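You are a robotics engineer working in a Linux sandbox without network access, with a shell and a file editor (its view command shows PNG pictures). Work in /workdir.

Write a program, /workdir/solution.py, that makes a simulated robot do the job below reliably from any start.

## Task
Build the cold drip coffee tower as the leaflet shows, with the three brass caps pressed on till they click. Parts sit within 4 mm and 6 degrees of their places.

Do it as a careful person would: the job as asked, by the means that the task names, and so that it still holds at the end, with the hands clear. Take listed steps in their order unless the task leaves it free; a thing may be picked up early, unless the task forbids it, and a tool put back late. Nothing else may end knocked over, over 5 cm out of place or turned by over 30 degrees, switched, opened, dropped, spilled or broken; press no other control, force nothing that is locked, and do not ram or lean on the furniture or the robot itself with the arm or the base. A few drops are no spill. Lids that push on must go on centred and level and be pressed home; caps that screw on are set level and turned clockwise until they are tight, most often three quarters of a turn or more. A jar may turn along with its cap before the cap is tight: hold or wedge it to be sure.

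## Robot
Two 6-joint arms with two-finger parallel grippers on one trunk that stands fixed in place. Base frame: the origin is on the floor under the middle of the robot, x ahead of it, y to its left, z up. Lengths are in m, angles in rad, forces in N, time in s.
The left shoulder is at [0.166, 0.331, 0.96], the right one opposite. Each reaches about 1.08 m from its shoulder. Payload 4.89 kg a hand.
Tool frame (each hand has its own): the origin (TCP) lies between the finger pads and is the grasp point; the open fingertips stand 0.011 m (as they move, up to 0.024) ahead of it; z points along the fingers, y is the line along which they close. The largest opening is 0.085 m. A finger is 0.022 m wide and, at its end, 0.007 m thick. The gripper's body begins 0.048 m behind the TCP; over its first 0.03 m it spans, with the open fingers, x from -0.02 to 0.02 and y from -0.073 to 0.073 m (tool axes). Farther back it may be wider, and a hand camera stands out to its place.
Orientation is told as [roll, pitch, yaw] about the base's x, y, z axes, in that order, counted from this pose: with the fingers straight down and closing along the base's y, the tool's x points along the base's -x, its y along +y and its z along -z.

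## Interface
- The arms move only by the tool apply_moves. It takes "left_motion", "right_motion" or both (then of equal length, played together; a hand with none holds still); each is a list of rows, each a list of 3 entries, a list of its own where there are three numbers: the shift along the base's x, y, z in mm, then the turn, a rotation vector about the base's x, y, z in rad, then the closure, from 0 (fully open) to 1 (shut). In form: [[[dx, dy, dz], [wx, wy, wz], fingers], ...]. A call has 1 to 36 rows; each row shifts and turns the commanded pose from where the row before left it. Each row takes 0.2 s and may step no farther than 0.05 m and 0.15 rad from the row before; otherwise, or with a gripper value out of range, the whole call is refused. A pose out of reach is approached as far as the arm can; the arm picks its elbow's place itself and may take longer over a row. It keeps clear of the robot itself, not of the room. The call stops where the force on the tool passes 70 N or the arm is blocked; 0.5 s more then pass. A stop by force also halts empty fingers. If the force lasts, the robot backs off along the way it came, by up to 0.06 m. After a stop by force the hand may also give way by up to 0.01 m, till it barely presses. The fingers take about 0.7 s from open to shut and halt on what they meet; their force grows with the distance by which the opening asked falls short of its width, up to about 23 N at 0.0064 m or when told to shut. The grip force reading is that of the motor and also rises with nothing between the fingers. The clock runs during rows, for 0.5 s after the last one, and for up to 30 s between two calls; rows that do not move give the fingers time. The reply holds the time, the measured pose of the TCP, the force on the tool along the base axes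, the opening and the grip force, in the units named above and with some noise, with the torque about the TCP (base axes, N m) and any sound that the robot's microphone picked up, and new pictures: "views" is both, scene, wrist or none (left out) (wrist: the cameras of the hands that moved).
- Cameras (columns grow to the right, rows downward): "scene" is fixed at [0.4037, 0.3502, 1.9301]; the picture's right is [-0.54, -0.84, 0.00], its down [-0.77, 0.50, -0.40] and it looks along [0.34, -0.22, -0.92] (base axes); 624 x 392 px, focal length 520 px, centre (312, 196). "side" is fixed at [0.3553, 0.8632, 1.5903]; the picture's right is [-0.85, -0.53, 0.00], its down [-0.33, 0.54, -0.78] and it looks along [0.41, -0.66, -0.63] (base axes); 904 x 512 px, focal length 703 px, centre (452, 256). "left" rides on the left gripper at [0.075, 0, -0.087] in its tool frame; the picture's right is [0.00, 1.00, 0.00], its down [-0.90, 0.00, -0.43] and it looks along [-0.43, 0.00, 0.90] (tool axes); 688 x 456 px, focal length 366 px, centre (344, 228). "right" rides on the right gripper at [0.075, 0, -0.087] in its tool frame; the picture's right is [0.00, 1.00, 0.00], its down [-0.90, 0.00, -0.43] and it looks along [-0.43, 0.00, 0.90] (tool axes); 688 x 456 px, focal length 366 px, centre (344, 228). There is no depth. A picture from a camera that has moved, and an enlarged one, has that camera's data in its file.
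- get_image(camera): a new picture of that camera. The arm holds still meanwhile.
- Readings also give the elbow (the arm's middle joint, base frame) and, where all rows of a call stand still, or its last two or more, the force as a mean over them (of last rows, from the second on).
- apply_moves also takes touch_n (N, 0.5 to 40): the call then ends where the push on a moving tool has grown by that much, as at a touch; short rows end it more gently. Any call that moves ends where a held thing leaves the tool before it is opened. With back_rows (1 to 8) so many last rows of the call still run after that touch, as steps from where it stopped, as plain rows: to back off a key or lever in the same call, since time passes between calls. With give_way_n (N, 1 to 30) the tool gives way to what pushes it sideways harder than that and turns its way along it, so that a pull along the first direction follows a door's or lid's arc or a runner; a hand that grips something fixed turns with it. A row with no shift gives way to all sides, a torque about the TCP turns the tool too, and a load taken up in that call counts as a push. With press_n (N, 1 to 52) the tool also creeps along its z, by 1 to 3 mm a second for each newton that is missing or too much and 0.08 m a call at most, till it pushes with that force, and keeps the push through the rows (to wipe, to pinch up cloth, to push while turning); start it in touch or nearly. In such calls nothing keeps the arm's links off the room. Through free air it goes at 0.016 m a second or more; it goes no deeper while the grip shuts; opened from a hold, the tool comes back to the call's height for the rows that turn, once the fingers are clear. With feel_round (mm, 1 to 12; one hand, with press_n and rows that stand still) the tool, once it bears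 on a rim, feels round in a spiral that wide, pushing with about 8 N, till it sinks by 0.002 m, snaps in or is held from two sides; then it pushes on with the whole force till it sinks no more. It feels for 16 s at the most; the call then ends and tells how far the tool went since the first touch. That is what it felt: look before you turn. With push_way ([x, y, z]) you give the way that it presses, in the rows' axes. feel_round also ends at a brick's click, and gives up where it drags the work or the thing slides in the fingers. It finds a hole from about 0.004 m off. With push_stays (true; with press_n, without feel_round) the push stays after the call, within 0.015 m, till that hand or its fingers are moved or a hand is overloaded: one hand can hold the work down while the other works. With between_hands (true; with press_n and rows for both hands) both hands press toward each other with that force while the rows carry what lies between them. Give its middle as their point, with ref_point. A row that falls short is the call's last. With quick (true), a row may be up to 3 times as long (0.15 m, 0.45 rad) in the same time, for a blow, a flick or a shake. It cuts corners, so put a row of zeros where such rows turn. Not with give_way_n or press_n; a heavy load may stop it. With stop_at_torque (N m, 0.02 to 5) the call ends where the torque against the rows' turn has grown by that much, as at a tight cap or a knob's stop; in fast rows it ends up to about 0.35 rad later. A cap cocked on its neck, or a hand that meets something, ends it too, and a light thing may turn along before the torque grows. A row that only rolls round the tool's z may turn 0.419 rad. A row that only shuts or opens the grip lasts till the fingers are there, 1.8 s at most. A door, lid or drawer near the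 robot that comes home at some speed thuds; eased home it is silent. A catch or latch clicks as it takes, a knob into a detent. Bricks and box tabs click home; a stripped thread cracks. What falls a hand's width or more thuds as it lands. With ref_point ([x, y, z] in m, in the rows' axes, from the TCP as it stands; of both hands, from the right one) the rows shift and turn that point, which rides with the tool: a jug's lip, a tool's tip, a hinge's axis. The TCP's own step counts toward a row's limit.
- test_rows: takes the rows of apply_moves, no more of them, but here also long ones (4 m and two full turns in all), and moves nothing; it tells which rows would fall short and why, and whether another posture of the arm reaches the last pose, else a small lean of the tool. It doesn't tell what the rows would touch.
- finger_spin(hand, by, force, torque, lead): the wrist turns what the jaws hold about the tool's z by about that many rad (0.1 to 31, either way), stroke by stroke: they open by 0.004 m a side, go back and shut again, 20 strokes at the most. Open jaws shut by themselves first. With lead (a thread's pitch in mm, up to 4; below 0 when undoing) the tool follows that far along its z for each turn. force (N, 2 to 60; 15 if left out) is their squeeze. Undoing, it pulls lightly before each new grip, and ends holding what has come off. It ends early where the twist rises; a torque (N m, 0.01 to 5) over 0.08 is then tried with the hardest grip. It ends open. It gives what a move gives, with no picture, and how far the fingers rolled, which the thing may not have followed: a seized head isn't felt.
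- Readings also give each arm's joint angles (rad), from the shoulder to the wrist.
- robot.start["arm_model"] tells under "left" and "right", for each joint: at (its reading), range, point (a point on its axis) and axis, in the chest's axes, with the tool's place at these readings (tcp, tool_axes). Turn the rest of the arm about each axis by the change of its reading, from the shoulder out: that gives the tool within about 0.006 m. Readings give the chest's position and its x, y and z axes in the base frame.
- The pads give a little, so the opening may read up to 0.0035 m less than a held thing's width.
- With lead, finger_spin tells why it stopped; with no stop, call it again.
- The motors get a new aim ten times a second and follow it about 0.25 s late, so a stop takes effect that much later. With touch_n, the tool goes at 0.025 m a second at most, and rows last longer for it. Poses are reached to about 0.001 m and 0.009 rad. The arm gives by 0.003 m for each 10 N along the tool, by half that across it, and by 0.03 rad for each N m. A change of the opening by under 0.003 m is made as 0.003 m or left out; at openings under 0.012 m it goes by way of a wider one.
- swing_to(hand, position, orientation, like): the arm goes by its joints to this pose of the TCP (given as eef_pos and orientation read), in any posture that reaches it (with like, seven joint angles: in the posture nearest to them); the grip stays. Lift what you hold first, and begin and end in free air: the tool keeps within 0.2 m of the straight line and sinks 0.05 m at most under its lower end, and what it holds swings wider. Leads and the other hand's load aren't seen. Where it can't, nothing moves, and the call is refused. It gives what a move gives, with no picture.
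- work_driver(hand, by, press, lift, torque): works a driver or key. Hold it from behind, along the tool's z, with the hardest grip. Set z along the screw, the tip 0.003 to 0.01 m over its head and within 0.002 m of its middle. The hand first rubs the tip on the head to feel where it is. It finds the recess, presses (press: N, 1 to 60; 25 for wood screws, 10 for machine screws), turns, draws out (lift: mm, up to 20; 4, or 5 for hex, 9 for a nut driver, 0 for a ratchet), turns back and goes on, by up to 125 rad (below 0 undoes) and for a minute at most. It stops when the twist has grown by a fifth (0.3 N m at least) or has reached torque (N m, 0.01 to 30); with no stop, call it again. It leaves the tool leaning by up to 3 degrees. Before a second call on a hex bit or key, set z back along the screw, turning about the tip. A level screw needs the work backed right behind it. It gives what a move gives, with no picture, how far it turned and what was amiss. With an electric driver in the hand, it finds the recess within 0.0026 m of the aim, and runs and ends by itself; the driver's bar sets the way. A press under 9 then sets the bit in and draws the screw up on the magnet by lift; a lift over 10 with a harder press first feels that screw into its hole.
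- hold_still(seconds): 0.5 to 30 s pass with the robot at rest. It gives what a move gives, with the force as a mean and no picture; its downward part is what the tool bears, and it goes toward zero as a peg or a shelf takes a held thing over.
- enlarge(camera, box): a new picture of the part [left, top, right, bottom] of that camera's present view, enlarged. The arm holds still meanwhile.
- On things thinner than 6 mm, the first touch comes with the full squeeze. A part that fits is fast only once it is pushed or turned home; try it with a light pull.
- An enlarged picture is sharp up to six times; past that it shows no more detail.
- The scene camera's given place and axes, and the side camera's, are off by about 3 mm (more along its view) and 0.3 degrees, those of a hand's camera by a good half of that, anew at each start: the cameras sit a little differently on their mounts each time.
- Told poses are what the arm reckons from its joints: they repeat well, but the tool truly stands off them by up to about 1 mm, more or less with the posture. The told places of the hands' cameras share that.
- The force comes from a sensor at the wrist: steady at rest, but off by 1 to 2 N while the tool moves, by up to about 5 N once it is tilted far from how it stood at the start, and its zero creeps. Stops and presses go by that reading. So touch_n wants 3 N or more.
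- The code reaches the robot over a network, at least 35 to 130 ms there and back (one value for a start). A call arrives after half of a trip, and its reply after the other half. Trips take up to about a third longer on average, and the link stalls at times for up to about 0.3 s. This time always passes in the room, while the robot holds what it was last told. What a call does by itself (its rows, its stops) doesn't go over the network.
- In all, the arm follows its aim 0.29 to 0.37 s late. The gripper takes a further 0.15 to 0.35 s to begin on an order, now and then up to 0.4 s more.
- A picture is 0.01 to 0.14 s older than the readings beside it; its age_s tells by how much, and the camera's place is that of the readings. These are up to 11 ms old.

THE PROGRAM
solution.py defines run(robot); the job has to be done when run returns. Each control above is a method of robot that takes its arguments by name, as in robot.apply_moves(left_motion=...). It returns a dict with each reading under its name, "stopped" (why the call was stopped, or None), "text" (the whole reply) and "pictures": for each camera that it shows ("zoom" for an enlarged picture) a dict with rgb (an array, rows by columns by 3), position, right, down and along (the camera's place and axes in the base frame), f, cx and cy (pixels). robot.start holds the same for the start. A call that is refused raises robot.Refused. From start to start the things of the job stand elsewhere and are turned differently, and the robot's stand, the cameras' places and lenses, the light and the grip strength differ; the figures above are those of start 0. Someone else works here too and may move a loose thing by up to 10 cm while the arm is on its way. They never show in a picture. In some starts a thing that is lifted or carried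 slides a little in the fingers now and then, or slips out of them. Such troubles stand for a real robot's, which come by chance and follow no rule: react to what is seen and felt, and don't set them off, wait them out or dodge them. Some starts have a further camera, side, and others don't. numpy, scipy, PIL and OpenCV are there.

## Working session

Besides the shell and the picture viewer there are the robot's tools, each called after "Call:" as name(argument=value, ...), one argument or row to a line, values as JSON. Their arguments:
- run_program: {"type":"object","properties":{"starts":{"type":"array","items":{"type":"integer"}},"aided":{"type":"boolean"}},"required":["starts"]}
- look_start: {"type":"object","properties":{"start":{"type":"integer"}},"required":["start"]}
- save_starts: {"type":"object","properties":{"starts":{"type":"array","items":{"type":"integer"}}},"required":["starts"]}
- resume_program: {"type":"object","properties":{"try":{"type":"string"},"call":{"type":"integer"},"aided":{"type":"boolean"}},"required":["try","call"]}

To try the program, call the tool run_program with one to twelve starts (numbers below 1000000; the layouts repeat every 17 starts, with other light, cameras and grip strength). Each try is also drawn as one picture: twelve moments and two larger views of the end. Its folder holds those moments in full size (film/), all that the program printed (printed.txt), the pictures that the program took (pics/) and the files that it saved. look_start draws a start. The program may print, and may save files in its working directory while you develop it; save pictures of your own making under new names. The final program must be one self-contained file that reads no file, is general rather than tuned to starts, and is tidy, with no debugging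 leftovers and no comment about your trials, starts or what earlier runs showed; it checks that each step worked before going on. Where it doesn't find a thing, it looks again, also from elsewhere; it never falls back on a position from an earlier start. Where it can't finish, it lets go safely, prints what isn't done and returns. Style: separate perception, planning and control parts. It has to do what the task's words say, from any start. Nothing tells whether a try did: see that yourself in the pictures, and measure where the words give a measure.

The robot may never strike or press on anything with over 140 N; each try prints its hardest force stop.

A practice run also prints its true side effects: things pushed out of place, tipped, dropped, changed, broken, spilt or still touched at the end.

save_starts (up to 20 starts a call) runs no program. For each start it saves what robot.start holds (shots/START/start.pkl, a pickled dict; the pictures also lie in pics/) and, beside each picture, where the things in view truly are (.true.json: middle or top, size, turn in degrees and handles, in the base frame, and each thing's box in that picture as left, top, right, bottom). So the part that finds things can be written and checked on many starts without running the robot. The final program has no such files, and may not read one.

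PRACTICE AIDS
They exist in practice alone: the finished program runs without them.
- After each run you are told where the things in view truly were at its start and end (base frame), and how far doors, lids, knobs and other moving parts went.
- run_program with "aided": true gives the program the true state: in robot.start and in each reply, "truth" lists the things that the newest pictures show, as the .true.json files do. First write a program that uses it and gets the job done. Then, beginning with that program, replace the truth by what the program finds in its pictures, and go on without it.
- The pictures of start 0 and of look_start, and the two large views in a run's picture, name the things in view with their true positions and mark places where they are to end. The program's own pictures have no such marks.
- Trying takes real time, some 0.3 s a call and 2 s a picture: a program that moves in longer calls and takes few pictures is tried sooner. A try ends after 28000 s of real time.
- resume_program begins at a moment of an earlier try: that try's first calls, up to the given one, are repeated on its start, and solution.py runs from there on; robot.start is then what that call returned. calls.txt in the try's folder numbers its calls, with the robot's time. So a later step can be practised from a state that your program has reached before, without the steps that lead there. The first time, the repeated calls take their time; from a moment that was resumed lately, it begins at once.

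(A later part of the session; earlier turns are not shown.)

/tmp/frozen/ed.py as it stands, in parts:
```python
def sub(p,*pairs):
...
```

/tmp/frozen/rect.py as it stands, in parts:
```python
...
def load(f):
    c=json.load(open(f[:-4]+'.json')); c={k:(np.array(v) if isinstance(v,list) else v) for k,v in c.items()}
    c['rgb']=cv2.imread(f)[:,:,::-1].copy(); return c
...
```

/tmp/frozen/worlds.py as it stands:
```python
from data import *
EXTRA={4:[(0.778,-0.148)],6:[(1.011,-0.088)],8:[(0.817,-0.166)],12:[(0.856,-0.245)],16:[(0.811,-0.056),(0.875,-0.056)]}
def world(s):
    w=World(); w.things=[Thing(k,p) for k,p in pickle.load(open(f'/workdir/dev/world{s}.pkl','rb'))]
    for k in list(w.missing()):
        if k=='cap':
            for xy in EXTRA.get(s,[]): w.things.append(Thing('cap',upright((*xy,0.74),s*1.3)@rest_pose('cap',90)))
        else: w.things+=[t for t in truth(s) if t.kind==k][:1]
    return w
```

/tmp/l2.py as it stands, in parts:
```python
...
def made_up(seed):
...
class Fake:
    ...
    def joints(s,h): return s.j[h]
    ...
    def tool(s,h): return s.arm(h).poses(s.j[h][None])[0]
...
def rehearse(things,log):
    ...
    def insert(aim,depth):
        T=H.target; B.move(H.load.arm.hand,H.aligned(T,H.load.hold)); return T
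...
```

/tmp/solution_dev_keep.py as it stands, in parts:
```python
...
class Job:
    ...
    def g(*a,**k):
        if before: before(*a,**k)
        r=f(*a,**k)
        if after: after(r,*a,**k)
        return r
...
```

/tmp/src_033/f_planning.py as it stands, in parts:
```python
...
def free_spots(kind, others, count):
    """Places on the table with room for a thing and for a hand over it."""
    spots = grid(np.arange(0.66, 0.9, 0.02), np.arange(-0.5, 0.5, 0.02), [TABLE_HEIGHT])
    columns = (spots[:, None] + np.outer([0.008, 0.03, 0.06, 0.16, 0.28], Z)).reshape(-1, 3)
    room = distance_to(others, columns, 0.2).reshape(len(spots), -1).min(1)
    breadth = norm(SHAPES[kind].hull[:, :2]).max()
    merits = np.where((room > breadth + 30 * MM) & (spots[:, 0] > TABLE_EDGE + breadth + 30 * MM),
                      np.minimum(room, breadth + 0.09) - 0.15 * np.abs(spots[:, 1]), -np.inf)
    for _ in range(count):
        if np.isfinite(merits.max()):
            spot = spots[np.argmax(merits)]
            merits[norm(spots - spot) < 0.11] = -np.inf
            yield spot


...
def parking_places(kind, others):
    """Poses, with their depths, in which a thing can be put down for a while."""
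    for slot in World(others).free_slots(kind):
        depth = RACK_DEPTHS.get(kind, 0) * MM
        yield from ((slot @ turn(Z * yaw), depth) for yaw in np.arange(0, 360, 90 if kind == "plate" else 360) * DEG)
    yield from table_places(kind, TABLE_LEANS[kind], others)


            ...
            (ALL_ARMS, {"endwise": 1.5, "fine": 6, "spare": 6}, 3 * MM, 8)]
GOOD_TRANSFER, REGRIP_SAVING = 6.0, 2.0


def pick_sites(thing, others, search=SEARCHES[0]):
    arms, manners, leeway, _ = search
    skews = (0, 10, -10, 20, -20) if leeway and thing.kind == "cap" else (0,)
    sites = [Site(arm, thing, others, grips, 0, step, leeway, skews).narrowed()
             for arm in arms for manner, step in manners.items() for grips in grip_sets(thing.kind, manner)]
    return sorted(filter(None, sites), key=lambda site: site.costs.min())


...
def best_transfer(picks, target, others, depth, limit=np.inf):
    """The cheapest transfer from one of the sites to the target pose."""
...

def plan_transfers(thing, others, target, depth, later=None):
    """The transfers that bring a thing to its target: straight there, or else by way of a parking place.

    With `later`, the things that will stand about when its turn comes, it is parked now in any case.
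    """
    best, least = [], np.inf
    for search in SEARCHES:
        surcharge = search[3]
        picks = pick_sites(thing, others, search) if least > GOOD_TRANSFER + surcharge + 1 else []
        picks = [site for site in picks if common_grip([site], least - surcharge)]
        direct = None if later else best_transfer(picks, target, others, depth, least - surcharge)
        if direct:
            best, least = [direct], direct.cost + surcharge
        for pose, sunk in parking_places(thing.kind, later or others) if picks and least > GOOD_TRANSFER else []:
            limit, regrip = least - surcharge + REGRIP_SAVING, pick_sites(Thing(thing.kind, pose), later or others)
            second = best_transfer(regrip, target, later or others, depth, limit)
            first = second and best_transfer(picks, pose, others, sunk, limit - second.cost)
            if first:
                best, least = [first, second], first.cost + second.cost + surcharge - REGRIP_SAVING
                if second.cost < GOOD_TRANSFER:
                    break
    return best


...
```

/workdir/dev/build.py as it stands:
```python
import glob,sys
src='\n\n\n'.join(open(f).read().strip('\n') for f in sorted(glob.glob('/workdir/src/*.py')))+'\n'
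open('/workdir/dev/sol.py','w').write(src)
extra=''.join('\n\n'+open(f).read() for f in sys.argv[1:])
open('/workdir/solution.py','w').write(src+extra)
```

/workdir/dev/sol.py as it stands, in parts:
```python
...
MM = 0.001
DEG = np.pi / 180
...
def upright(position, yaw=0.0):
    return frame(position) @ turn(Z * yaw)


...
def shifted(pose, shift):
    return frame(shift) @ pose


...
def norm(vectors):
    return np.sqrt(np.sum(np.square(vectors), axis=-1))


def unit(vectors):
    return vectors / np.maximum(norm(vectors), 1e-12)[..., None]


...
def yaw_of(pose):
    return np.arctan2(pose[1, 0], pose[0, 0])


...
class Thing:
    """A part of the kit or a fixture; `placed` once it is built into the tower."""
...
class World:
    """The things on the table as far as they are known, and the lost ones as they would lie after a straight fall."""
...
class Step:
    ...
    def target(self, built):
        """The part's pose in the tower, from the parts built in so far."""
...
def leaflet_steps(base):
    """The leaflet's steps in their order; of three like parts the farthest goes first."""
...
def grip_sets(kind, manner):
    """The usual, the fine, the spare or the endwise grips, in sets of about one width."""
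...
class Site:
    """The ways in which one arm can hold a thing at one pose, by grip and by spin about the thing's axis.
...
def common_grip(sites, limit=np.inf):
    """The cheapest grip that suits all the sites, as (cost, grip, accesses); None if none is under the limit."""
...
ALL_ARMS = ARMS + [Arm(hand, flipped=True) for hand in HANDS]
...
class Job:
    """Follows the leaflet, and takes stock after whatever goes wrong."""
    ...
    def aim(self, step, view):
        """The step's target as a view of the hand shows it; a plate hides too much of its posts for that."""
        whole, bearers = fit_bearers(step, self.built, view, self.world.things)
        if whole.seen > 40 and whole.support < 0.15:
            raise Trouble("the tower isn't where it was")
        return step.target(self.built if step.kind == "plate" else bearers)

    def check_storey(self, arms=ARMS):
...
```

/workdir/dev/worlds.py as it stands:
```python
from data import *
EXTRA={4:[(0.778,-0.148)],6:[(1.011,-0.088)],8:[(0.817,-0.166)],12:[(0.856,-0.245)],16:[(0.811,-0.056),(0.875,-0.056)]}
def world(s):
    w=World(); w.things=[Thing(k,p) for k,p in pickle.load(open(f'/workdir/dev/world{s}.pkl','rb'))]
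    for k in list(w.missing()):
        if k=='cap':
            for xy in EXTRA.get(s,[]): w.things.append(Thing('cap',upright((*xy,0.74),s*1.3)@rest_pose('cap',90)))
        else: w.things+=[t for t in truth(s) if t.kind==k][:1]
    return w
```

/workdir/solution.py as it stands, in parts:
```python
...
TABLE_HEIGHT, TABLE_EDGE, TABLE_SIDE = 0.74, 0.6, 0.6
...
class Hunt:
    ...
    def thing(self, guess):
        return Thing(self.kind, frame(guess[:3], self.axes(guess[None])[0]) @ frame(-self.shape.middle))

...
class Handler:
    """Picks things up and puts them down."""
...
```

```bash
cd /workdir && cat src/c_robot_model.py | sed -n 1,137p; cat > /tmp/p1.py <<'E'
import sys; sys.path.insert(0,'/tmp')
from l2 import *
import pickle
out={}
for seed in (63,68,95,157,172,174):
    T=made_up(seed); base=[t for t in T if t.kind=='base'][0]
    built={'base':base}
    for st in leaflet_steps(base):
        if st.name=='upper plate': break
        built[st.name]=Thing(st.kind,st.target(built))
    others=list(built.values())+[t for t in T if t.kind in('glass rack','leaflet','globe','needle') or 'rack' in t.kind or 'stand' in t.kind]
    tg=st.target(built); grips=grip_sets('plate','usual')[0]
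    print(seed,base.position,round(yaw_of(base.pose)/DEG),sorted({t.kind for t in T}) if seed==63 else '')
    for arm in ALL_ARMS:
        for lee in (0,3*MM):
            s=Site(arm,Thing('plate',tg),others,grips,st.depth*MM,15,lee)
            n=np.isfinite(s.costs.min(1)).sum(); reach=(~np.isnan(arm.joints(s.tools.reshape(-1,4,4))[:,0])).sum()
            f=common_grip([s])
            print('  ',arm,lee,'reach',reach,'free',n,f and (round(f[0],1),f[2][0].tool[:3,2],f[2][0].tool[:3,3],f[2][0].loaded_way,f[2][0].empty_way))
E
OMP_NUM_THREADS=1 python /tmp/p1.py
```

```text
# ============================================================================
# Models: the robot's shape and kinematics
# ============================================================================

FULL_OPENING = 0.0852
FINGERS_DOWN = np.diag([-1.0, 1.0, -1.0])
CAMERA_PITCH = 25.49 * DEG
# The hand camera in the tool frame; its axes are the picture's right, its down and the view.
CAMERA_MOUNT = frame((0.075, 0, -0.087), np.array([
    [0, -np.cos(CAMERA_PITCH), -np.sin(CAMERA_PITCH)], [1, 0, 0],
    [0, -np.sin(CAMERA_PITCH), np.cos(CAMERA_PITCH)]]))


def fingertip(opening):
    """How far the fingertips stand ahead of the TCP."""
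    return np.sqrt(0.05715 ** 2 - (opening / 2 - 0.0055) ** 2) - 0.0325


def pad_gap(thing, tool, opening):
    """The gap between a thing and the nearer pad's face; below zero where it is pressed in."""
    faces = grid(steps(11, 1.375) * MM, [-opening / 2, opening / 2], fingertip(opening) - np.r_[0:37:2] * MM)
    return thing.shape.distance(carry(inverse(thing.pose) @ tool, faces), 5 * MM).min()


@cache
def hand_balls(opening):
    """Balls (x, y, z, radius) that fill the hand, in the tool frame; the pads' come first."""
    half, tip = opening / 2 / MM, fingertip(opening) / MM
    pads = [(x, half + 3.7, tip - back, 3.7) for x in (-7.3, -2.4, 2.4, 7.3) for back in (3.7, 9, 15, 22, 29, 35)]
    pads += [(x, half + y, tip - 0.5, 0.5) for x in (-10.5, 10.5) for y in (0.5, 6.5)]
    links = [(x, half + 9, tip - back, 5) for x in (-3.5, 3.5) for back in (10, 18, 26, 34)]
    elbow = np.array([np.interp(half, (0, 12, 28, 43), (56, 59, 63, 64)),
                      np.interp(half, (0, 12, 28, 43), (-64, -69, -78, -87))])
    knuckle, heel = np.array([half + 25, tip - 49]), np.array([half + 8, tip - 44])
    for x in (-8, 8):
        links += [(x, *(knuckle + share * (elbow - knuckle)), 7.5) for share in np.linspace(0, 1, 5)]
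        links += [(x, *(heel + knuckle) / 2, 7.5)]
        links += [(1.5 * x, *(heel + share * ([13, -78] - heel)), 7.5) for share in np.linspace(0, 0.75, 4)]
    body = [(x, y, -59, 11) for x in (-9, 9) for y in (-13, 0, 13)]
    body += [(0, y, -80, 21) for y in (-24, 0, 24)] + [(0, y, -82, 13) for y in (-48, 48)]
    body += [(x, y, -112, 15) for x, y, _ in circle(25, 0, 8)]
    body += [(0, 0, z, 42) for z in (-140, -170, -200, -230, -255, -274)]
    body += [(x, y, -285, 22) for x, y, _ in circle(25, 0, 6)]
    body += [(x, y, z, 10) for x in (-36, -46) for y in (-7, 7) for z in (-90, -102, -114)]
    body += [(79, 0, -100, 23), (58, 0, -112, 11), (45, 0, -119, 11)]
    mirrored = [[(x, side * y, z, r) for side in (1, -1) for x, y, z, r in balls] for balls in (pads, links)]
    return np.array(mirrored[0] + mirrored[1] + body) * MM


PAD_BALLS = 56


def placed_balls(poses, balls):
    """The balls at each of the poses: an array of poses by balls by (x, y, z, radius)."""
    centres = balls[..., :3] @ poses[:, :3, :3].transpose(0, 2, 1) + poses[:, None, :3, 3]
    return np.concatenate([centres, np.broadcast_to(balls[..., 3:], centres.shape[:2] + (1,))], -1)


@dataclass(frozen=True)
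class Arm:
    """One arm in one posture of its wrist.  The left arm is the mirror image of the right one."""
    hand: str
    flipped: bool = False

    SHOULDER = np.array([0.06, -0.42, 0.96])
    UPPER_ARM, FOREARM, ASIDE, WRIST, HAND = 0.425, 0.392, 0.134, 0.1, 0.242
    LIMITS = np.array([(-2.9, 2.9), (-1.6, 1.9), (0.3, 2.75), (-1.1, 4.7), (-2.85, 2.85), (-2.98, 2.98)]).T

    @property
    def mirror(self):
        return np.diag([1, 1 if self.hand == "right" else -1, 1, 1.0])

    @property
    def threshold(self):
        """Joint angles in free air, from which the wrist is swung into its other posture."""
        return np.array([-0.75, 0.0, 1.6, 0.2, -0.55 if self.flipped else 0.55, 0.0])

    @staticmethod
    def plane(swing):
        """The level directions along and across the arm."""
        along = np.stack([np.cos(swing), np.sin(swing), 0 * swing], -1)
        return along, np.cross(Z, along)

    def joints(self, poses):
        """The six joint angles for each tool pose; NaN where it is out of reach."""
        poses, sign = self.mirror @ poses @ self.mirror, -1 if self.flipped else 1
        side, pointing = poses[:, :3, 0], poses[:, :3, 2]
        wrist = poses[:, :3, 3] - self.HAND * pointing - self.SHOULDER
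        with np.errstate(invalid="ignore"):
            swing = np.arctan2(wrist[:, 1], wrist[:, 0]) - np.arcsin(self.ASIDE / norm(wrist[:, :2]))
            along, across = self.plane(swing)
            slope = np.arctan2(np.sum(pointing * along, 1), pointing[:, 2]) % (2 * np.pi) - sign * np.pi / 2
            link = np.sin(slope)[:, None] * along + np.cos(slope)[:, None] * Z
            out, up = np.sum((wrist - self.WRIST * link) * along, 1), (wrist - self.WRIST * link)[:, 2]
            bend = (out ** 2 + up ** 2 - self.UPPER_ARM ** 2 - self.FOREARM ** 2) / (2 * self.UPPER_ARM * self.FOREARM)
            elbow = np.arccos(bend)
            lift = np.arctan2(out, up) - np.arctan2(self.FOREARM * np.sin(elbow), self.UPPER_ARM + self.FOREARM * bend)
            roll = np.arctan2(np.sum(side * np.cross(link, pointing), 1), -np.sum(side * link, 1))
            joints = np.c_[swing, lift, elbow, lift + elbow + np.pi / 2 - slope,
                           sign * np.arccos(np.sum(pointing * across, 1)), roll]
        allowed = np.all((joints > self.LIMITS[0]) & (joints < self.LIMITS[1]), 1) & (np.abs(joints[:, 4]) > 0.3)
        return np.where(allowed[:, None], joints, np.nan)

    def chain(self, joints):
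        """The directions of the upper arm, the forearm, the wrist's link and across the arm."""
        along, across = self.plane(joints[:, 0])
        lift, elbow, pitch = joints[:, 1:4].T
        slopes = lift, lift + elbow, lift + elbow + np.pi / 2 - pitch
        return *(np.sin(slope)[:, None] * along + np.cos(slope)[:, None] * Z for slope in slopes), across

    def poses(self, joints):
        upper, fore, link, across = self.chain(joints)
        yaw, roll = joints[:, 4:5], joints[:, 5:6]
        pointing = np.cos(yaw) * across + np.sin(yaw) * np.cross(across, link)
        side = np.sin(roll) * np.cross(link, pointing) - np.cos(roll) * link
        poses = np.tile(np.eye(4), (len(joints), 1, 1))
        poses[:, :3] = np.stack([side, np.cross(pointing, side), pointing,
                                 self.SHOULDER + self.UPPER_ARM * upper + self.FOREARM * fore + self.ASIDE * across
                                 + self.WRIST * link + self.HAND * pointing], -1)
        return self.mirror @ poses @ self.mirror

    def balls(self, joints):
        """Balls that fill the arm's links, for each set of joint angles; the wrist's come last."""
        rim = circle(0.025, 0, 6)[:, :2]
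        shares = [(s, 0, 0, 0.138, 0, 0.062) for s in np.linspace(0.2, 1, 6)] + [(1, 0, 0, 0.06, 0, 0.062)]
        shares += [(1, s, 0, 0.007, 0, 0.06 if s < 0.1 else 0.044) for s in np.linspace(0, 1, 10)]
        shares += [(1, 1, 0, aside, 0, 0.044) for aside in (-0.015, 0.05, 0.09)]
        shares += [(1, 1, up / self.WRIST, -0.036, out, 0.022) for up, out in rim]
        shares += [(1, 1, -0.036 / self.WRIST, self.ASIDE + aside, out, 0.022) for aside, out in rim]
        shares += [(1, 1, s, self.ASIDE, 0, 0.044) for s in (-0.15, 0.25, 0.65, 1)]
        shares = np.array(shares) * [self.UPPER_ARM, self.FOREARM, self.WRIST, 1, 1, 1]
        *_, link, across = chain = self.chain(joints)
        centres = self.SHOULDER + np.einsum("bk,knj->nbj", shares[:, :5], [*chain, np.cross(across, link)])
        radii = np.broadcast_to(shares[:, 5:], centres.shape[:2] + (1,))
        return np.concatenate([centres @ self.mirror[:3, :3], radii], -1)


63 [ 0.929 -0.032  0.74 ] -90 ['base', 'cap', 'carafe', 'chamber', 'funnel', 'glass rack', 'globe', 'leaflet', 'long post', 'needle', 'plate', 'post rack', 'short post', 'sieve', 'spreader', 'stand', 'stopper']
   Arm(hand='left', flipped=False) 0 reach 16 free 16 (np.float64(17.3), array([ 0.469,  0.001, -0.883]), array([0.926, 0.025, 1.023]), array([0.   , 0.   , 0.048]), array([-0.047, -0.   ,  0.088]))
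   Arm(hand='left', flipped=False) 0.003 reach 16 free 16 (np.float64(17.3), array([ 0.469,  0.001, -0.883]), array([0.926, 0.025, 1.023]), array([0.   , 0.   , 0.048]), array([-0.047, -0.   ,  0.088]))
   Arm(hand='right', flipped=False) 0 reach 40 free 40 (np.float64(6.6), array([ 0.342,  0.001, -0.94 ]), array([ 0.927, -0.089,  1.024]), array([0.   , 0.   , 0.048]), array([-0.034, -0.   ,  0.094]))
   Arm(hand='right', flipped=False) 0.003 reach 40 free 40 (np.float64(6.5), array([ 0.342,  0.001, -0.94 ]), array([ 0.927, -0.089,  1.024]), array([0.   , 0.   , 0.048]), array([-0.034, -0.   ,  0.094]))
   Arm(hand='left', flipped=True) 0 reach 0 free 0 None
   Arm(hand='left', flipped=True) 0.003 reach 0 free 0 None
   Arm(hand='right', flipped=True) 0 reach 0 free 0 None
   Arm(hand='right', flipped=True) 0.003 reach 0 free 0 None
68 [ 0.909 -0.008  0.74 ] -86 
   Arm(hand='left', flipped=False) 0 reach 40 free 40 (np.float64(6.6), array([ 0.341,  0.024, -0.94 ]), array([0.903, 0.049, 1.024]), array([0.   , 0.   , 0.048]), array([-0.034, -0.002,  0.094]))
   Arm(hand='left', flipped=False) 0.003 reach 40 free 40 (np.float64(6.5), array([ 0.341,  0.024, -0.94 ]), array([0.903, 0.049, 1.024]), array([0.   , 0.   , 0.048]), array([-0.034, -0.002,  0.094]))
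   Arm(hand='right', flipped=False) 0 reach 44 free 44 (np.float64(6.5), array([ 0.341,  0.024, -0.94 ]), array([ 0.911, -0.066,  1.024]), array([0.   , 0.   , 0.048]), array([-0.034, -0.002,  0.094]))
   Arm(hand='right', flipped=False) 0.003 reach 44 free 44 (np.float64(6.4), array([ 0.341,  0.024, -0.94 ]), array([ 0.911, -0.066,  1.024]), array([0.   , 0.   , 0.048]), array([-0.034, -0.002,  0.094]))
   Arm(hand='left', flipped=True) 0 reach 0 free 0 None
   Arm(hand='left', flipped=True) 0.003 reach 0 free 0 None
   Arm(hand='right', flipped=True) 0 reach 0 free 0 None
   Arm(hand='right', flipped=True) 0.003 reach 0 free 0 None
95 [ 0.918 -0.03   0.74 ] -94 
   Arm(hand='left', flipped=False) 0 reach 20 free 20 (np.float64(10.8), array([ 0.406, -0.027, -0.914]), array([0.919, 0.027, 1.023]), array([0.   , 0.   , 0.048]), array([-0.041,  0.003,  0.091]))
   Arm(hand='left', flipped=False) 0.003 reach 20 free 20 (np.float64(10.7), array([ 0.406, -0.027, -0.914]), array([0.919, 0.027, 1.023]), array([0.   , 0.   , 0.048]), array([-0.041,  0.003,  0.091]))
   Arm(hand='right', flipped=False) 0 reach 48 free 48 (np.float64(6.4), array([ 0.341, -0.023, -0.94 ]), array([ 0.912, -0.088,  1.024]), array([0.   , 0.   , 0.048]), array([-0.034,  0.002,  0.094]))
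   Arm(hand='right', flipped=False) 0.003 reach 48 free 48 (np.float64(6.4), array([ 0.341, -0.023, -0.94 ]), array([ 0.912, -0.088,  1.024]), array([0.   , 0.   , 0.048]), array([-0.034,  0.002,  0.094]))
   Arm(hand='left', flipped=True) 0 reach 0 free 0 None
   Arm(hand='left', flipped=True) 0.003 reach 0 free 0 None
   Arm(hand='right', flipped=True) 0 reach 0 free 0 None
   Arm(hand='right', flipped=True) 0.003 reach 0 free 0 None
157 [0.911 0.029 0.74 ] -100 
   Arm(hand='left', flipped=False) 0 reach 38 free 38 (np.float64(6.4), array([ 0.337, -0.058, -0.94 ]), array([0.918, 0.086, 1.024]), array([0.   , 0.   , 0.048]), array([-0.034,  0.006,  0.094]))
   Arm(hand='left', flipped=False) 0.003 reach 38 free 38 (np.float64(6.3), array([ 0.337, -0.058, -0.94 ]), array([0.918, 0.086, 1.024]), array([0.   , 0.   , 0.048]), array([-0.034,  0.006,  0.094]))
   Arm(hand='right', flipped=False) 0 reach 32 free 32 (np.float64(10.7), array([ 0.401, -0.069, -0.914]), array([ 0.899, -0.027,  1.023]), array([0.   , 0.   , 0.048]), array([-0.04 ,  0.007,  0.091]))
   Arm(hand='right', flipped=False) 0.003 reach 32 free 32 (np.float64(10.6), array([ 0.401, -0.069, -0.914]), array([ 0.899, -0.027,  1.023]), array([0.   , 0.   , 0.048]), array([-0.04 ,  0.007,  0.091]))
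   Arm(hand='left', flipped=True) 0 reach 0 free 0 None
   Arm(hand='left', flipped=True) 0.003 reach 0 free 0 None
   Arm(hand='right', flipped=True) 0 reach 0 free 0 None
   Arm(hand='right', flipped=True) 0.003 reach 0 free 0 None
172 [ 0.919 -0.012  0.74 ] -6 
   Arm(hand='left', flipped=False) 0 reach 20 free 20 (np.float64(11.2), array([ 0.404, -0.044, -0.914]), array([0.923, 0.045, 1.023]), array([0.   , 0.   , 0.048]), array([-0.04 ,  0.004,  0.091]))
   Arm(hand='left', flipped=False) 0.003 reach 20 free 20 (np.float64(10.9), array([ 0.404, -0.044, -0.914]), array([0.923, 0.045, 1.023]), array([0.   , 0.   , 0.048]), array([-0.04 ,  0.004,  0.091]))
   Arm(hand='right', flipped=False) 0 reach 38 free 38 (np.float64(6.6), array([ 0.34 , -0.037, -0.94 ]), array([ 0.911, -0.069,  1.024]), array([0.   , 0.   , 0.048]), array([-0.034,  0.004,  0.094]))
   Arm(hand='right', flipped=False) 0.003 reach 38 free 38 (np.float64(6.5), array([ 0.34 , -0.037, -0.94 ]), array([ 0.911, -0.069,  1.024]), array([0.   , 0.   , 0.048]), array([-0.034,  0.004,  0.094]))
   Arm(hand='left', flipped=True) 0 reach 0 free 0 None
   Arm(hand='left', flipped=True) 0.003 reach 0 free 0 None
   Arm(hand='right', flipped=True) 0 reach 0 free 0 None
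   Arm(hand='right', flipped=True) 0.003 reach 0 free 0 None
174 [0.907 0.004 0.74 ] 87 
   Arm(hand='left', flipped=False) 0 reach 46 free 46 (np.float64(6.5), array([ 0.342, -0.017, -0.94 ]), array([0.907, 0.062, 1.024]), array([0.   , 0.   , 0.048]), array([-0.034,  0.002,  0.094]))
   Arm(hand='left', flipped=False) 0.003 reach 46 free 46 (np.float64(6.4), array([ 0.342, -0.017, -0.94 ]), array([0.907, 0.062, 1.024]), array([0.   , 0.   , 0.048]), array([-0.034,  0.002,  0.094]))
   Arm(hand='right', flipped=False) 0 reach 42 free 42 (np.float64(6.5), array([ 0.342, -0.017, -0.94 ]), array([ 0.902, -0.053,  1.024]), array([0.   , 0.   , 0.048]), array([-0.034,  0.002,  0.094]))
   Arm(hand='right', flipped=False) 0.003 reach 42 free 42 (np.float64(6.4), array([ 0.342, -0.017, -0.94 ]), array([ 0.902, -0.053,  1.024]), array([0.   , 0.   , 0.048]), array([-0.034,  0.002,  0.094]))
   Arm(hand='left', flipped=True) 0 reach 0 free 0 None
   Arm(hand='left', flipped=True) 0.003 reach 0 free 0 None
   Arm(hand='right', flipped=True) 0 reach 0 free 0 None
   Arm(hand='right', flipped=True) 0.003 reach 0 free 0 None
```

```bash
cd /workdir && cat > /tmp/p2.py <<'E'
import sys; sys.path.insert(0,'/tmp')
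from l2 import *
import pickle
orig=sol.plan_transfers
def _tilt(g):
    z=g.hold[:3,2]; x=g.hold[:3,0]; return round(np.degrees(np.arctan2(-x[2],-z[2])))
def pt(th,*a,**k):
    r=orig(th,*a,**k)
    if th.kind==sys.argv[2]: print('   ',th.position,round(yaw_of(th.pose)/DEG),[(x.arm.hand,_tilt(x.grip),round(x.cost,1),x.target[:3,3],round(yaw_of(x.target)/DEG)) for x in r],file=sys.stderr)
    return r
sol.plan_transfers=pt
for seed in eval(sys.argv[1]):
    T=made_up(seed); log=[]
    print(seed,rehearse(T,log),file=sys.stderr)
E
(OMP_NUM_THREADS=1 python /tmp/p2.py "(63,68,95)" plate 2>/tmp/a0 & OMP_NUM_THREADS=1 python /tmp/p2.py "(157,172,174)" plate 2>/tmp/a1; wait); sed 's/np.float64//g;s/array//g' /tmp/a0 /tmp/a1
```

```text
    [0.75  0.221 0.765] -90 [('right', 8, (3.2), ([ 0.929, -0.032,  0.895]), -90)]
    [0.961 0.221 0.764] 90 [('left', 0, (1.9), ([0.75 , 0.221, 0.765]), -90), ('right', 20, (7.2), ([ 0.929, -0.032,  1.012]), -90)]
    [0.75  0.221 0.765] -90 [('left', 0, (1.6), ([0.75 , 0.221, 0.765]), -90), ('right', 20, (7.2), ([ 0.929, -0.032,  1.012]), -90)]
    [0.75  0.221 0.765] -90 [('left', 0, (1.6), ([0.75 , 0.221, 0.765]), -90), ('right', 20, (7.2), ([ 0.929, -0.032,  1.012]), -90)]
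    [0.75  0.221 0.765] -90 [('left', 0, (1.6), ([0.75 , 0.221, 0.765]), -90), ('right', 20, (7.2), ([ 0.929, -0.032,  1.012]), -90)]
63 ('FAIL upper plate[([0.75 , 0.552])]', [])
    [0.75  0.221 0.765] -90 [('right', 4, (2.8), ([ 0.909, -0.008,  0.895]), -86)]
    [0.961 0.221 0.764] 90 [('left', 0, (1.9), ([0.75 , 0.221, 0.765]), -90), ('right', 20, (7.1), ([ 0.909, -0.008,  1.012]), -86)]
    [0.75  0.221 0.765] -90 [('left', 0, (1.6), ([0.75 , 0.221, 0.765]), -90), ('right', 20, (7.1), ([ 0.909, -0.008,  1.012]), -86)]
    [0.75  0.221 0.765] -90 [('left', 0, (1.6), ([0.75 , 0.221, 0.765]), -90), ('right', 20, (7.1), ([ 0.909, -0.008,  1.012]), -86)]
    [0.75  0.221 0.765] -90 [('left', 0, (1.6), ([0.75 , 0.221, 0.765]), -90), ('right', 20, (7.1), ([ 0.909, -0.008,  1.012]), -86)]
68 ('FAIL upper plate[([0.75 , 0.552])]', [])
    [0.75  0.221 0.765] -90 [('right', 8, (2.8), ([ 0.918, -0.03 ,  0.895]), -94)]
    [0.961 0.221 0.764] 90 [('left', 0, (1.9), ([0.75 , 0.221, 0.765]), -90), ('right', 20, (7.0), ([ 0.918, -0.03 ,  1.012]), -94)]
    [0.75  0.221 0.765] -90 [('left', 0, (1.6), ([0.75 , 0.221, 0.765]), -90), ('right', 20, (7.0), ([ 0.918, -0.03 ,  1.012]), -94)]
    [0.75  0.221 0.765] -90 [('left', 0, (1.6), ([0.75 , 0.221, 0.765]), -90), ('right', 20, (7.0), ([ 0.918, -0.03 ,  1.012]), -94)]
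    [0.75  0.221 0.765] -90 [('left', 0, (1.6), ([0.75 , 0.221, 0.765]), -90), ('right', 20, (7.0), ([ 0.918, -0.03 ,  1.012]), -94)]
95 ('FAIL upper plate[([0.75 , 0.552])]', [])
    [0.751 0.27  0.765] -90 [('left', 0, (2.4), ([0.911, 0.029, 0.895]), -100)]
    [0.961 0.269 0.765] 90 [('left', 0, (1.9), ([0.751, 0.27 , 0.765]), -90), ('left', 20, (7.0), ([0.911, 0.029, 1.012]), -100)]
    [0.751 0.27  0.765] -90 [('left', 0, (1.7), ([0.751, 0.27 , 0.765]), -90), ('left', 20, (7.0), ([0.911, 0.029, 1.012]), -100)]
    [0.751 0.27  0.765] -90 [('left', 0, (1.7), ([0.751, 0.27 , 0.765]), -90), ('left', 20, (7.0), ([0.911, 0.029, 1.012]), -100)]
    [0.751 0.27  0.765] -90 [('left', 0, (1.7), ([0.751, 0.27 , 0.765]), -90), ('left', 20, (7.0), ([0.911, 0.029, 1.012]), -100)]
157 ('FAIL upper plate[([0.751, 0.55 ])]', [])
    [0.75  0.221 0.765] -90 [('left', -16, (5.1), ([ 0.919, -0.012,  0.895]), -6)]
    [0.961 0.221 0.764] 90 [('left', 0, (1.8), ([0.75 , 0.221, 0.765]), 0), ('right', 20, (7.2), ([ 0.919, -0.012,  1.012]), -6)]
    [0.75  0.221 0.765] 0 [('left', 0, (1.6), ([0.75 , 0.221, 0.765]), 0), ('right', 20, (7.2), ([ 0.919, -0.012,  1.012]), -6)]
    [0.75  0.221 0.765] 0 [('left', 0, (1.6), ([0.75 , 0.221, 0.765]), 0), ('right', 20, (7.2), ([ 0.919, -0.012,  1.012]), -6)]
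    [0.75  0.221 0.765] 0 [('left', 0, (1.6), ([0.75 , 0.221, 0.765]), 0), ('right', 20, (7.2), ([ 0.919, -0.012,  1.012]), -6)]
172 ('FAIL upper plate[([0.75 , 0.552])]', [])
    [0.75  0.221 0.765] -90 [('left', 4, (3.1), ([0.907, 0.004, 0.895]), 87)]
    [0.961 0.221 0.764] 90 [('left', 0, (1.9), ([0.75 , 0.221, 0.765]), 90), ('left', 20, (7.0), ([0.907, 0.004, 1.012]), 87)]
    [0.75  0.221 0.765] 90 [('left', 0, (1.6), ([0.75 , 0.221, 0.765]), 90), ('left', 20, (7.0), ([0.907, 0.004, 1.012]), 87)]
    [0.75  0.221 0.765] 90 [('left', 0, (1.6), ([0.75 , 0.221, 0.765]), 90), ('left', 20, (7.0), ([0.907, 0.004, 1.012]), 87)]
    [0.75  0.221 0.765] 90 [('left', 0, (1.6), ([0.75 , 0.221, 0.765]), 90), ('left', 20, (7.0), ([0.907, 0.004, 1.012]), 87)]
174 ('FAIL upper plate[([0.75 , 0.552])]', [])
```

```bash
cd /workdir && python - <<'E'
import sys; sys.path.insert(0,'dev')
from ed import sub
sub('src/f_planning.py',
('''GOOD_TRANSFER, REGRIP_SAVING = 6.0, 2.0
''','''# A transfer to a parking place counts for less than its cost, but never for nothing.
GOOD_TRANSFER, PARKING_REBATE, LEAST_PARKING = 6.0, 2.0, 0.5
'''),
('''        for pose, sunk in parking_places(thing.kind, later or others) if picks and least > GOOD_TRANSFER else []:
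            limit, regrip = least - surcharge + REGRIP_SAVING, pick_sites(Thing(thing.kind, pose), later or others)
            second = best_transfer(regrip, target, later or others, depth, limit)
            first = second and best_transfer(picks, pose, others, sunk, limit - second.cost)
            if first:
                best, least = [first, second], first.cost + second.cost + surcharge - REGRIP_SAVING
''','''        for pose, sunk in parking_places(thing.kind, [*others, *later]) if picks and least > GOOD_TRANSFER else []:
            limit, regrip = least - surcharge, pick_sites(Thing(thing.kind, pose), later or others)
            second = best_transfer(regrip, target, later or others, depth, limit - LEAST_PARKING)
            first = second and best_transfer(picks, pose, others, sunk, limit - second.cost + PARKING_REBATE)
            if first:
                best, least = [first, second], max(first.cost - PARKING_REBATE, LEAST_PARKING) + second.cost + surcharge
'''),
('def plan_transfers(thing, others, target, depth, later=None):','def plan_transfers(thing, others, target, depth, later=()):'),
('''    """Places on the table with room for a thing and for a hand over it."""''',
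 '''    """Places on the table with room for a thing and for a hand over it, by preference well away from the edge."""'''),
('''    merits = np.where((room > breadth + 30 * MM) & (spots[:, 0] > TABLE_EDGE + breadth + 30 * MM),
                      np.minimum(room, breadth + 0.09) - 0.15 * np.abs(spots[:, 1]), -np.inf)
''','''    inland = spots[:, 0] - TABLE_EDGE
    merits = np.minimum(room, breadth + 0.09) + 0.7 * np.minimum(inland, 0.18) - 0.15 * np.abs(spots[:, 1])
    merits[np.minimum(room, inland) <= breadth + 30 * MM] = -np.inf
'''))
E
cp solution.py /tmp/keep.py; python dev/build.py; awk 'length>120' solution.py | wc -l; cp /tmp/keep.py solution.py
cat > /tmp/p3.py <<'E'
import sys; sys.path.insert(0,'/tmp')
from l2 import *
parks=[]
put=Handler.put
def put2(self,target,depth):
    parks.append('%s(%.2f,%.2f)'%(self.load.thing.kind[:4],*target[:2,3])); return put(self,target,depth)
Handler.put=put2
for seed in eval(sys.argv[1]):
    T=made_up(seed); log=[]; t0=time.time(); parks.clear()
    try: r=rehearse(T,log)
    except Exception:
        import traceback; r=('CRASH',traceback.format_exc(limit=-3))
    print(seed,'%.0fs'%(time.time()-t0),*r,log,' '.join(parks),flush=True)
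E
(OMP_NUM_THREADS=1 timeout 400 python /tmp/p3.py "(63,68,95,0,2,4,6,8)" >/tmp/a0 & OMP_NUM_THREADS=1 timeout 400 python /tmp/p3.py "(157,172,174,1,3,5,7,9)" >/tmp/a1; wait); cat /tmp/a0 /tmp/a1
```

```text
0
63 33s ok [] ['plate 7.2'] plat(0.75,0.22)
68 38s ok [] ['plate 7.1'] plat(0.75,0.22)
95 48s ok [] ['plate 7.0'] plat(0.75,0.22)
0 61s ok [] [] 
2 27s ok [] [] plat(0.96,0.27)
4 44s ok [] [] plat(0.75,0.17)
6 43s ok [] ['cap 8.2'] plat(0.96,0.22) cap(0.81,-0.40)
8 61s ok [] ['cap* 7.2'] plat(0.75,0.17)
157 72s ok [] ['cap* 7.7'] plat(0.75,0.27) glob(0.84,-0.18)
172 44s ok [] ['plate 7.2'] plat(0.75,0.22)
174 48s ok [] ['plate 7.0', 'cap 8.4'] cham(0.72,-0.06) cap(0.79,-0.20)
1 56s ok [] ['cap* 7.6'] plat(0.96,0.22) cap(0.81,-0.22) cap(0.81,-0.22)
3 48s ok [] [] 
5 57s ok [] [] plat(0.75,0.17)
7 38s ok [] [] 
9 31s ok [] [] 
```

```bash
cd /workdir && sed -i 's/0.7 \* np.minimum(inland, 0.18)/0.7 * np.minimum(inland, 0.15)/' src/f_planning.py; grep -l " err " runs/*/log.txt | wc -l; for f in $(grep -l " err " runs/0[12]*/log.txt | tail -22); do echo "$f: $(awk '/^STEP lower plate/{p=1} /^STEP short/{p=0} p' $f | grep -E "^ +verify" | grep -E "plate|chamber|sieve" | sed -E 's/ +verify ([a-z0-9]+) ([a-z]+) .*sup ([0-9.]+).* err (\[[^]]*\]).*/\1 \2 \4/' | tr -s ' ' | tr '\n' ';')"; done; grep -n -A3 -E '"(chamber|sieve|spreader)":' src/b_shapes.py | head -40
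```

```text
58
runs/022_start6/log.txt: left26 plate [-0. -0.4 -0. ];right25 chamber [-0.5 0.3 -0. ];right30 sieve [-0.4 -0.4 -0. ];
runs/022_start7/log.txt: right21 plate [-0.8 1. 0. ];right26 chamber [-0.9 1.5 0. ];right31 sieve [-0.9 1.1 0. ];
runs/025_start0/log.txt: left49 plate [-0.1 -0.4 -0. ];left54 chamber [ 0.1 -0.4 -0. ];right16 sieve [ 0.1 0.3 -0. ];
runs/025_start1/log.txt: 
runs/025_start12/log.txt: left44 plate [-1.4 0.4 -0. ];right23 chamber [ 0.3 -0.3 -0. ];
runs/025_start13/log.txt: left35 plate [-0.2 1.3 0. ];right20 chamber [-0.8 -0.5 0. ];right25 sieve [-0.4 -0.9 0. ];
runs/025_start15/log.txt: left39 plate [-0.3 -0.9 0. ];right27 chamber [-0.7 -0. 0. ];left61 sieve [-0.5 0.1 0. ];left86 sieve [-0.9 -0.5 0. ];left109 sieve [-0.3 -0.6 0. ];left134 sieve [-0.2 -0.4 0. ];left158 sieve [-0.4 0.1 0. ];left164 sieve [-0.4 -0.7 0. ];
runs/025_start16/log.txt: left35 plate [-1.1 -0.1 -0. ];right20 chamber [ 0.6 -0.1 -0. ];left44 sieve [-1.6 -0.2 -0. ];
runs/025_start2/log.txt: left35 plate [-0.1 0.6 0. ];right27 chamber [0.9 0.1 0. ];
runs/025_start4/log.txt: left39 plate [-1. -0.5 -0. ];
runs/025_start6/log.txt: left41 plate [-0.5 0.2 0. ];
runs/025_start7/log.txt: 
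runs/025_start8/log.txt: 
runs/025_start9/log.txt: left33 plate [-1.1 -0.5 -0. ];
runs/026_start29/log.txt: left32 plate [-1.6 -0.7 -0. ];right32 chamber [ -4.3 -0.3 -15. ];left34 chamber [ -3.9 -0.5 -15. ];left41 chamber [-2.1 -1.4 -0. ];right46 sieve [19.2 4.8 9.8];left43 sieve [18. 5.4 9.8];right52 sieve [ 0.2 0.2 -0. ];
runs/026_start30/log.txt: left38 plate [-1. -0.3 0. ];right24 chamber [0.6 0.9 0. ];right29 sieve [0.1 0.1 0. ];
runs/026_start31/log.txt: 
runs/026_start32/log.txt: left38 plate [-1. -0.1 0. ];
runs/026_start33/log.txt: left58 plate [-0.3 -0.8 0. ];right23 chamber [-0.1 0.4 0. ];left69 sieve [ 0.4 -1.2 0. ];
runs/026_start34/log.txt: left47 plate [-1.4 -0.2 0. ];left52 chamber [-1.3 -0.3 0. ];right22 sieve [ 0.7 -0.1 0. ];
runs/026_start35/log.txt: left48 plate [-0.2 -2.6 -9. ];right21 chamber [ 0.7 -0.8 0. ];right27 chamber [ 0.3 -0.2 0. ];right33 chamber [ 0.5 -0.1 0. ];right39 chamber [ 0.5 -0.1 0. ];right45 chamber [-0.1 -0.6 0. ];right51 chamber [ 0.2 -0.2 0. ];right57 chamber [ 0.2 -0.3 0. ];right63 chamber [0.2 0.1 0. ];right69 chamber [ 0.6 -0.4 0. ];
runs/026_start36/log.txt: left31 plate [-0.3 0.1 0. ];right40 chamber [-0.1 16.9 -0.5];right41 chamber [-1.7 16.8 -0.5];left36 chamber [0.2 0.4 0. ];right54 sieve [-0.1 -0.4 0. ];
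181:RACK_SLOTS = {"globe": (0, 115, 32), "chamber": (0, 15, 21), "funnel": (0, -70, 48), "needle": (0, -135, 5)}
182-POST_SLOTS = [(x, y, 10) for x in (-60, 0, 60) for y in (-30, 30)]
183-STAND_HEIGHT = 25
184-
--
195:    "chamber": Shape(glass([(2.5, 0), (4.5, 0), (6, 9), (27.5, 21), (27.5, 80), (25, 80), (25, 22), (2.5, 10)]),
196-                     band("brass", 27.5, 34, 45, 50)),
197:    "sieve": Shape(Lathe("black", [(0, 0), (22, 0), (23.6, 5), (23.6, 50), (28, 50), (28, 62), (22, 62), (22, 4),
198-                                   (0, 4)])),
199:    "spreader": Shape(Lathe("white", [(0, 0), (18.5, 0), (20.3, 2), (20.3, 7), (27, 7), (27, 10), (7, 10), (8, 23),
200-                                      (6, 25), (0, 25)])),
201-    "cap": Shape(Lathe("brass", [(0, 17), (6.2, 17), (6.2, 0), (11, 0), (11, 3), (10.2, 4.2), (11, 6), (11, 18),
202-                                 (8.8, 23.5), (3.5, 27.5), (0, 28)])),
--
237:              "chamber": (75, 102, 60, 180, 0), "sieve": (85, 0, 180), "spreader": (0, 145, 180), "cap": (90, 0),
238-              "globe": (68, 80, 110, 180, 0), "stopper": (0, 180, 90), "needle": (86, 0), "plate": (0,), "base": (0,)}
239-
240-
--
299:       "funnel": 1, "needle": 1, "sieve": 1, "chamber": 1, "carafe": 1, "stopper": 1, "spreader": 1, "cap": 3}
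300-FIXTURES = ("leaflet", "glass rack", "post rack", "stand")
301-
302-
```

```bash
cd /workdir && python - <<'E'
import sys; sys.path.insert(0,'dev')
from ed import sub
sub('src/h_job.py',
('''        return step.target(self.built if step.kind == "plate" else bearers)
''','''        target = step.target(self.built if step.kind == "plate" else bearers)
        if step.kind in ("sieve", "spreader"):
            # The play in this stack adds up, so each part is set nearer to the tower's axis than its bearer.
            inward = (self.built["base"].pose - step.target(self.built))[:3, 3] * [1, 1, 0]
            target = shifted(target, unit(inward) * min(norm(inward) / 2, 1.2 * MM))
        return target
'''))
E
python dev/build.py; awk 'length>120' solution.py | wc -l; cp -r src /tmp/src_035; diff /tmp/solution_034.py solution.py
cat > /tmp/t1.py <<'E'
import sys; sys.path.insert(0,'/workdir/dev')
import sol; from sol import *
base=Thing('base',upright((.85,0,.74),.3)); built={'base':base}; steps_=leaflet_steps(base)
J=Job.__new__(Job); J.built=built; J.world=World([])
class F: seen=100; support=.9
sol.fit_bearers=lambda step,built,view,things:(F,built)
for st in steps_:
    t=J.aim(st,None); print(st.name,np.round((t-st.target(built))[:3,3]/MM,2),end='; ')
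    built[st.name]=Thing(st.kind,shifted(t,[.0018,0,0]) if st.kind in('chamber','sieve') else t)
E
python /tmp/t1.py; echo
(OMP_NUM_THREADS=1 nohup python /tmp/p3.py "range(200,400,2)" >/tmp/l3_0.txt 2>&1 &) ; (OMP_NUM_THREADS=1 nohup python /tmp/p3.py "range(201,400,2)" >/tmp/l3_1.txt 2>&1 &); sleep 150; cat /tmp/l3_0.txt /tmp/l3_1.txt
```

```text
0
1895c1895
<     """Places on the table with room for a thing and for a hand over it."""
---
>     """Places on the table with room for a thing and for a hand over it, by preference well away from the edge."""
1900,1901c1900,1902
<     merits = np.where((room > breadth + 30 * MM) & (spots[:, 0] > TABLE_EDGE + breadth + 30 * MM),
<                       np.minimum(room, breadth + 0.09) - 0.15 * np.abs(spots[:, 1]), -np.inf)
---
>     inland = spots[:, 0] - TABLE_EDGE
>     merits = np.minimum(room, breadth + 0.09) + 0.7 * np.minimum(inland, 0.15) - 0.15 * np.abs(spots[:, 1])
>     merits[np.minimum(room, inland) <= breadth + 30 * MM] = -np.inf
1928c1929,1930
< GOOD_TRANSFER, REGRIP_SAVING = 6.0, 2.0
---
> # A transfer to a parking place counts for less than its cost, but never for nothing.
> GOOD_TRANSFER, PARKING_REBATE, LEAST_PARKING = 6.0, 2.0, 0.5
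1961c1963
< def plan_transfers(thing, others, target, depth, later=None):
---
> def plan_transfers(thing, others, target, depth, later=()):
1974,1977c1976,1979
<         for pose, sunk in parking_places(thing.kind, later or others) if picks and least > GOOD_TRANSFER else []:
<             limit, regrip = least - surcharge + REGRIP_SAVING, pick_sites(Thing(thing.kind, pose), later or others)
<             second = best_transfer(regrip, target, later or others, depth, limit)
<             first = second and best_transfer(picks, pose, others, sunk, limit - second.cost)
---
>         for pose, sunk in parking_places(thing.kind, [*others, *later]) if picks and least > GOOD_TRANSFER else []:
>             limit, regrip = least - surcharge, pick_sites(Thing(thing.kind, pose), later or others)
>             second = best_transfer(regrip, target, later or others, depth, limit - LEAST_PARKING)
>             first = second and best_transfer(picks, pose, others, sunk, limit - second.cost + PARKING_REBATE)
1979c1981
<                 best, least = [first, second], first.cost + second.cost + surcharge - REGRIP_SAVING
---
>                 best, least = [first, second], max(first.cost - PARKING_REBATE, LEAST_PARKING) + second.cost + surcharge
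2687c2689,2694
<         return step.target(self.built if step.kind == "plate" else bearers)
---
>         target = step.target(self.built if step.kind == "plate" else bearers)
>         if step.kind in ("sieve", "spreader"):
>             # The play in this stack adds up, so each part is set nearer to the tower's axis than its bearer.
>             inward = (self.built["base"].pose - step.target(self.built))[:3, 3] * [1, 1, 0]
>             target = shifted(target, unit(inward) * min(norm(inward) / 2, 1.2 * MM))
>         return target
carafe [0. 0. 0.]; funnel [0. 0. 0.]; long post 1 [0. 0. 0.]; long post 2 [0. 0. 0.]; long post 0 [0. 0. 0.]; lower plate [0. 0. 0.]; chamber [0. 0. 0.]; sieve [-0.9  0.   0. ]; spreader [-1.2  0.   0. ]; short post 1 [0. 0. 0.]; short post 2 [0. 0. 0.]; short post 0 [0. 0. 0.]; upper plate [0. 0. 0.]; cap 1 [0. 0. 0.]; cap 2 [0. 0. 0.]; cap 0 [0. 0. 0.]; globe [0. 0. 0.]; stopper [0. 0. 0.]; needle [0. 0. 0.]; 
200 37s ok [] [] plat(0.96,0.27)
202 63s ok [] [] glob(0.82,-0.10)
201 39s ok [] [] cap(0.77,-0.16) glob(0.82,-0.20)
203 34s ok [] [] 
205 62s ok [] [] siev(0.78,-0.28) cap(0.77,-0.18)
```

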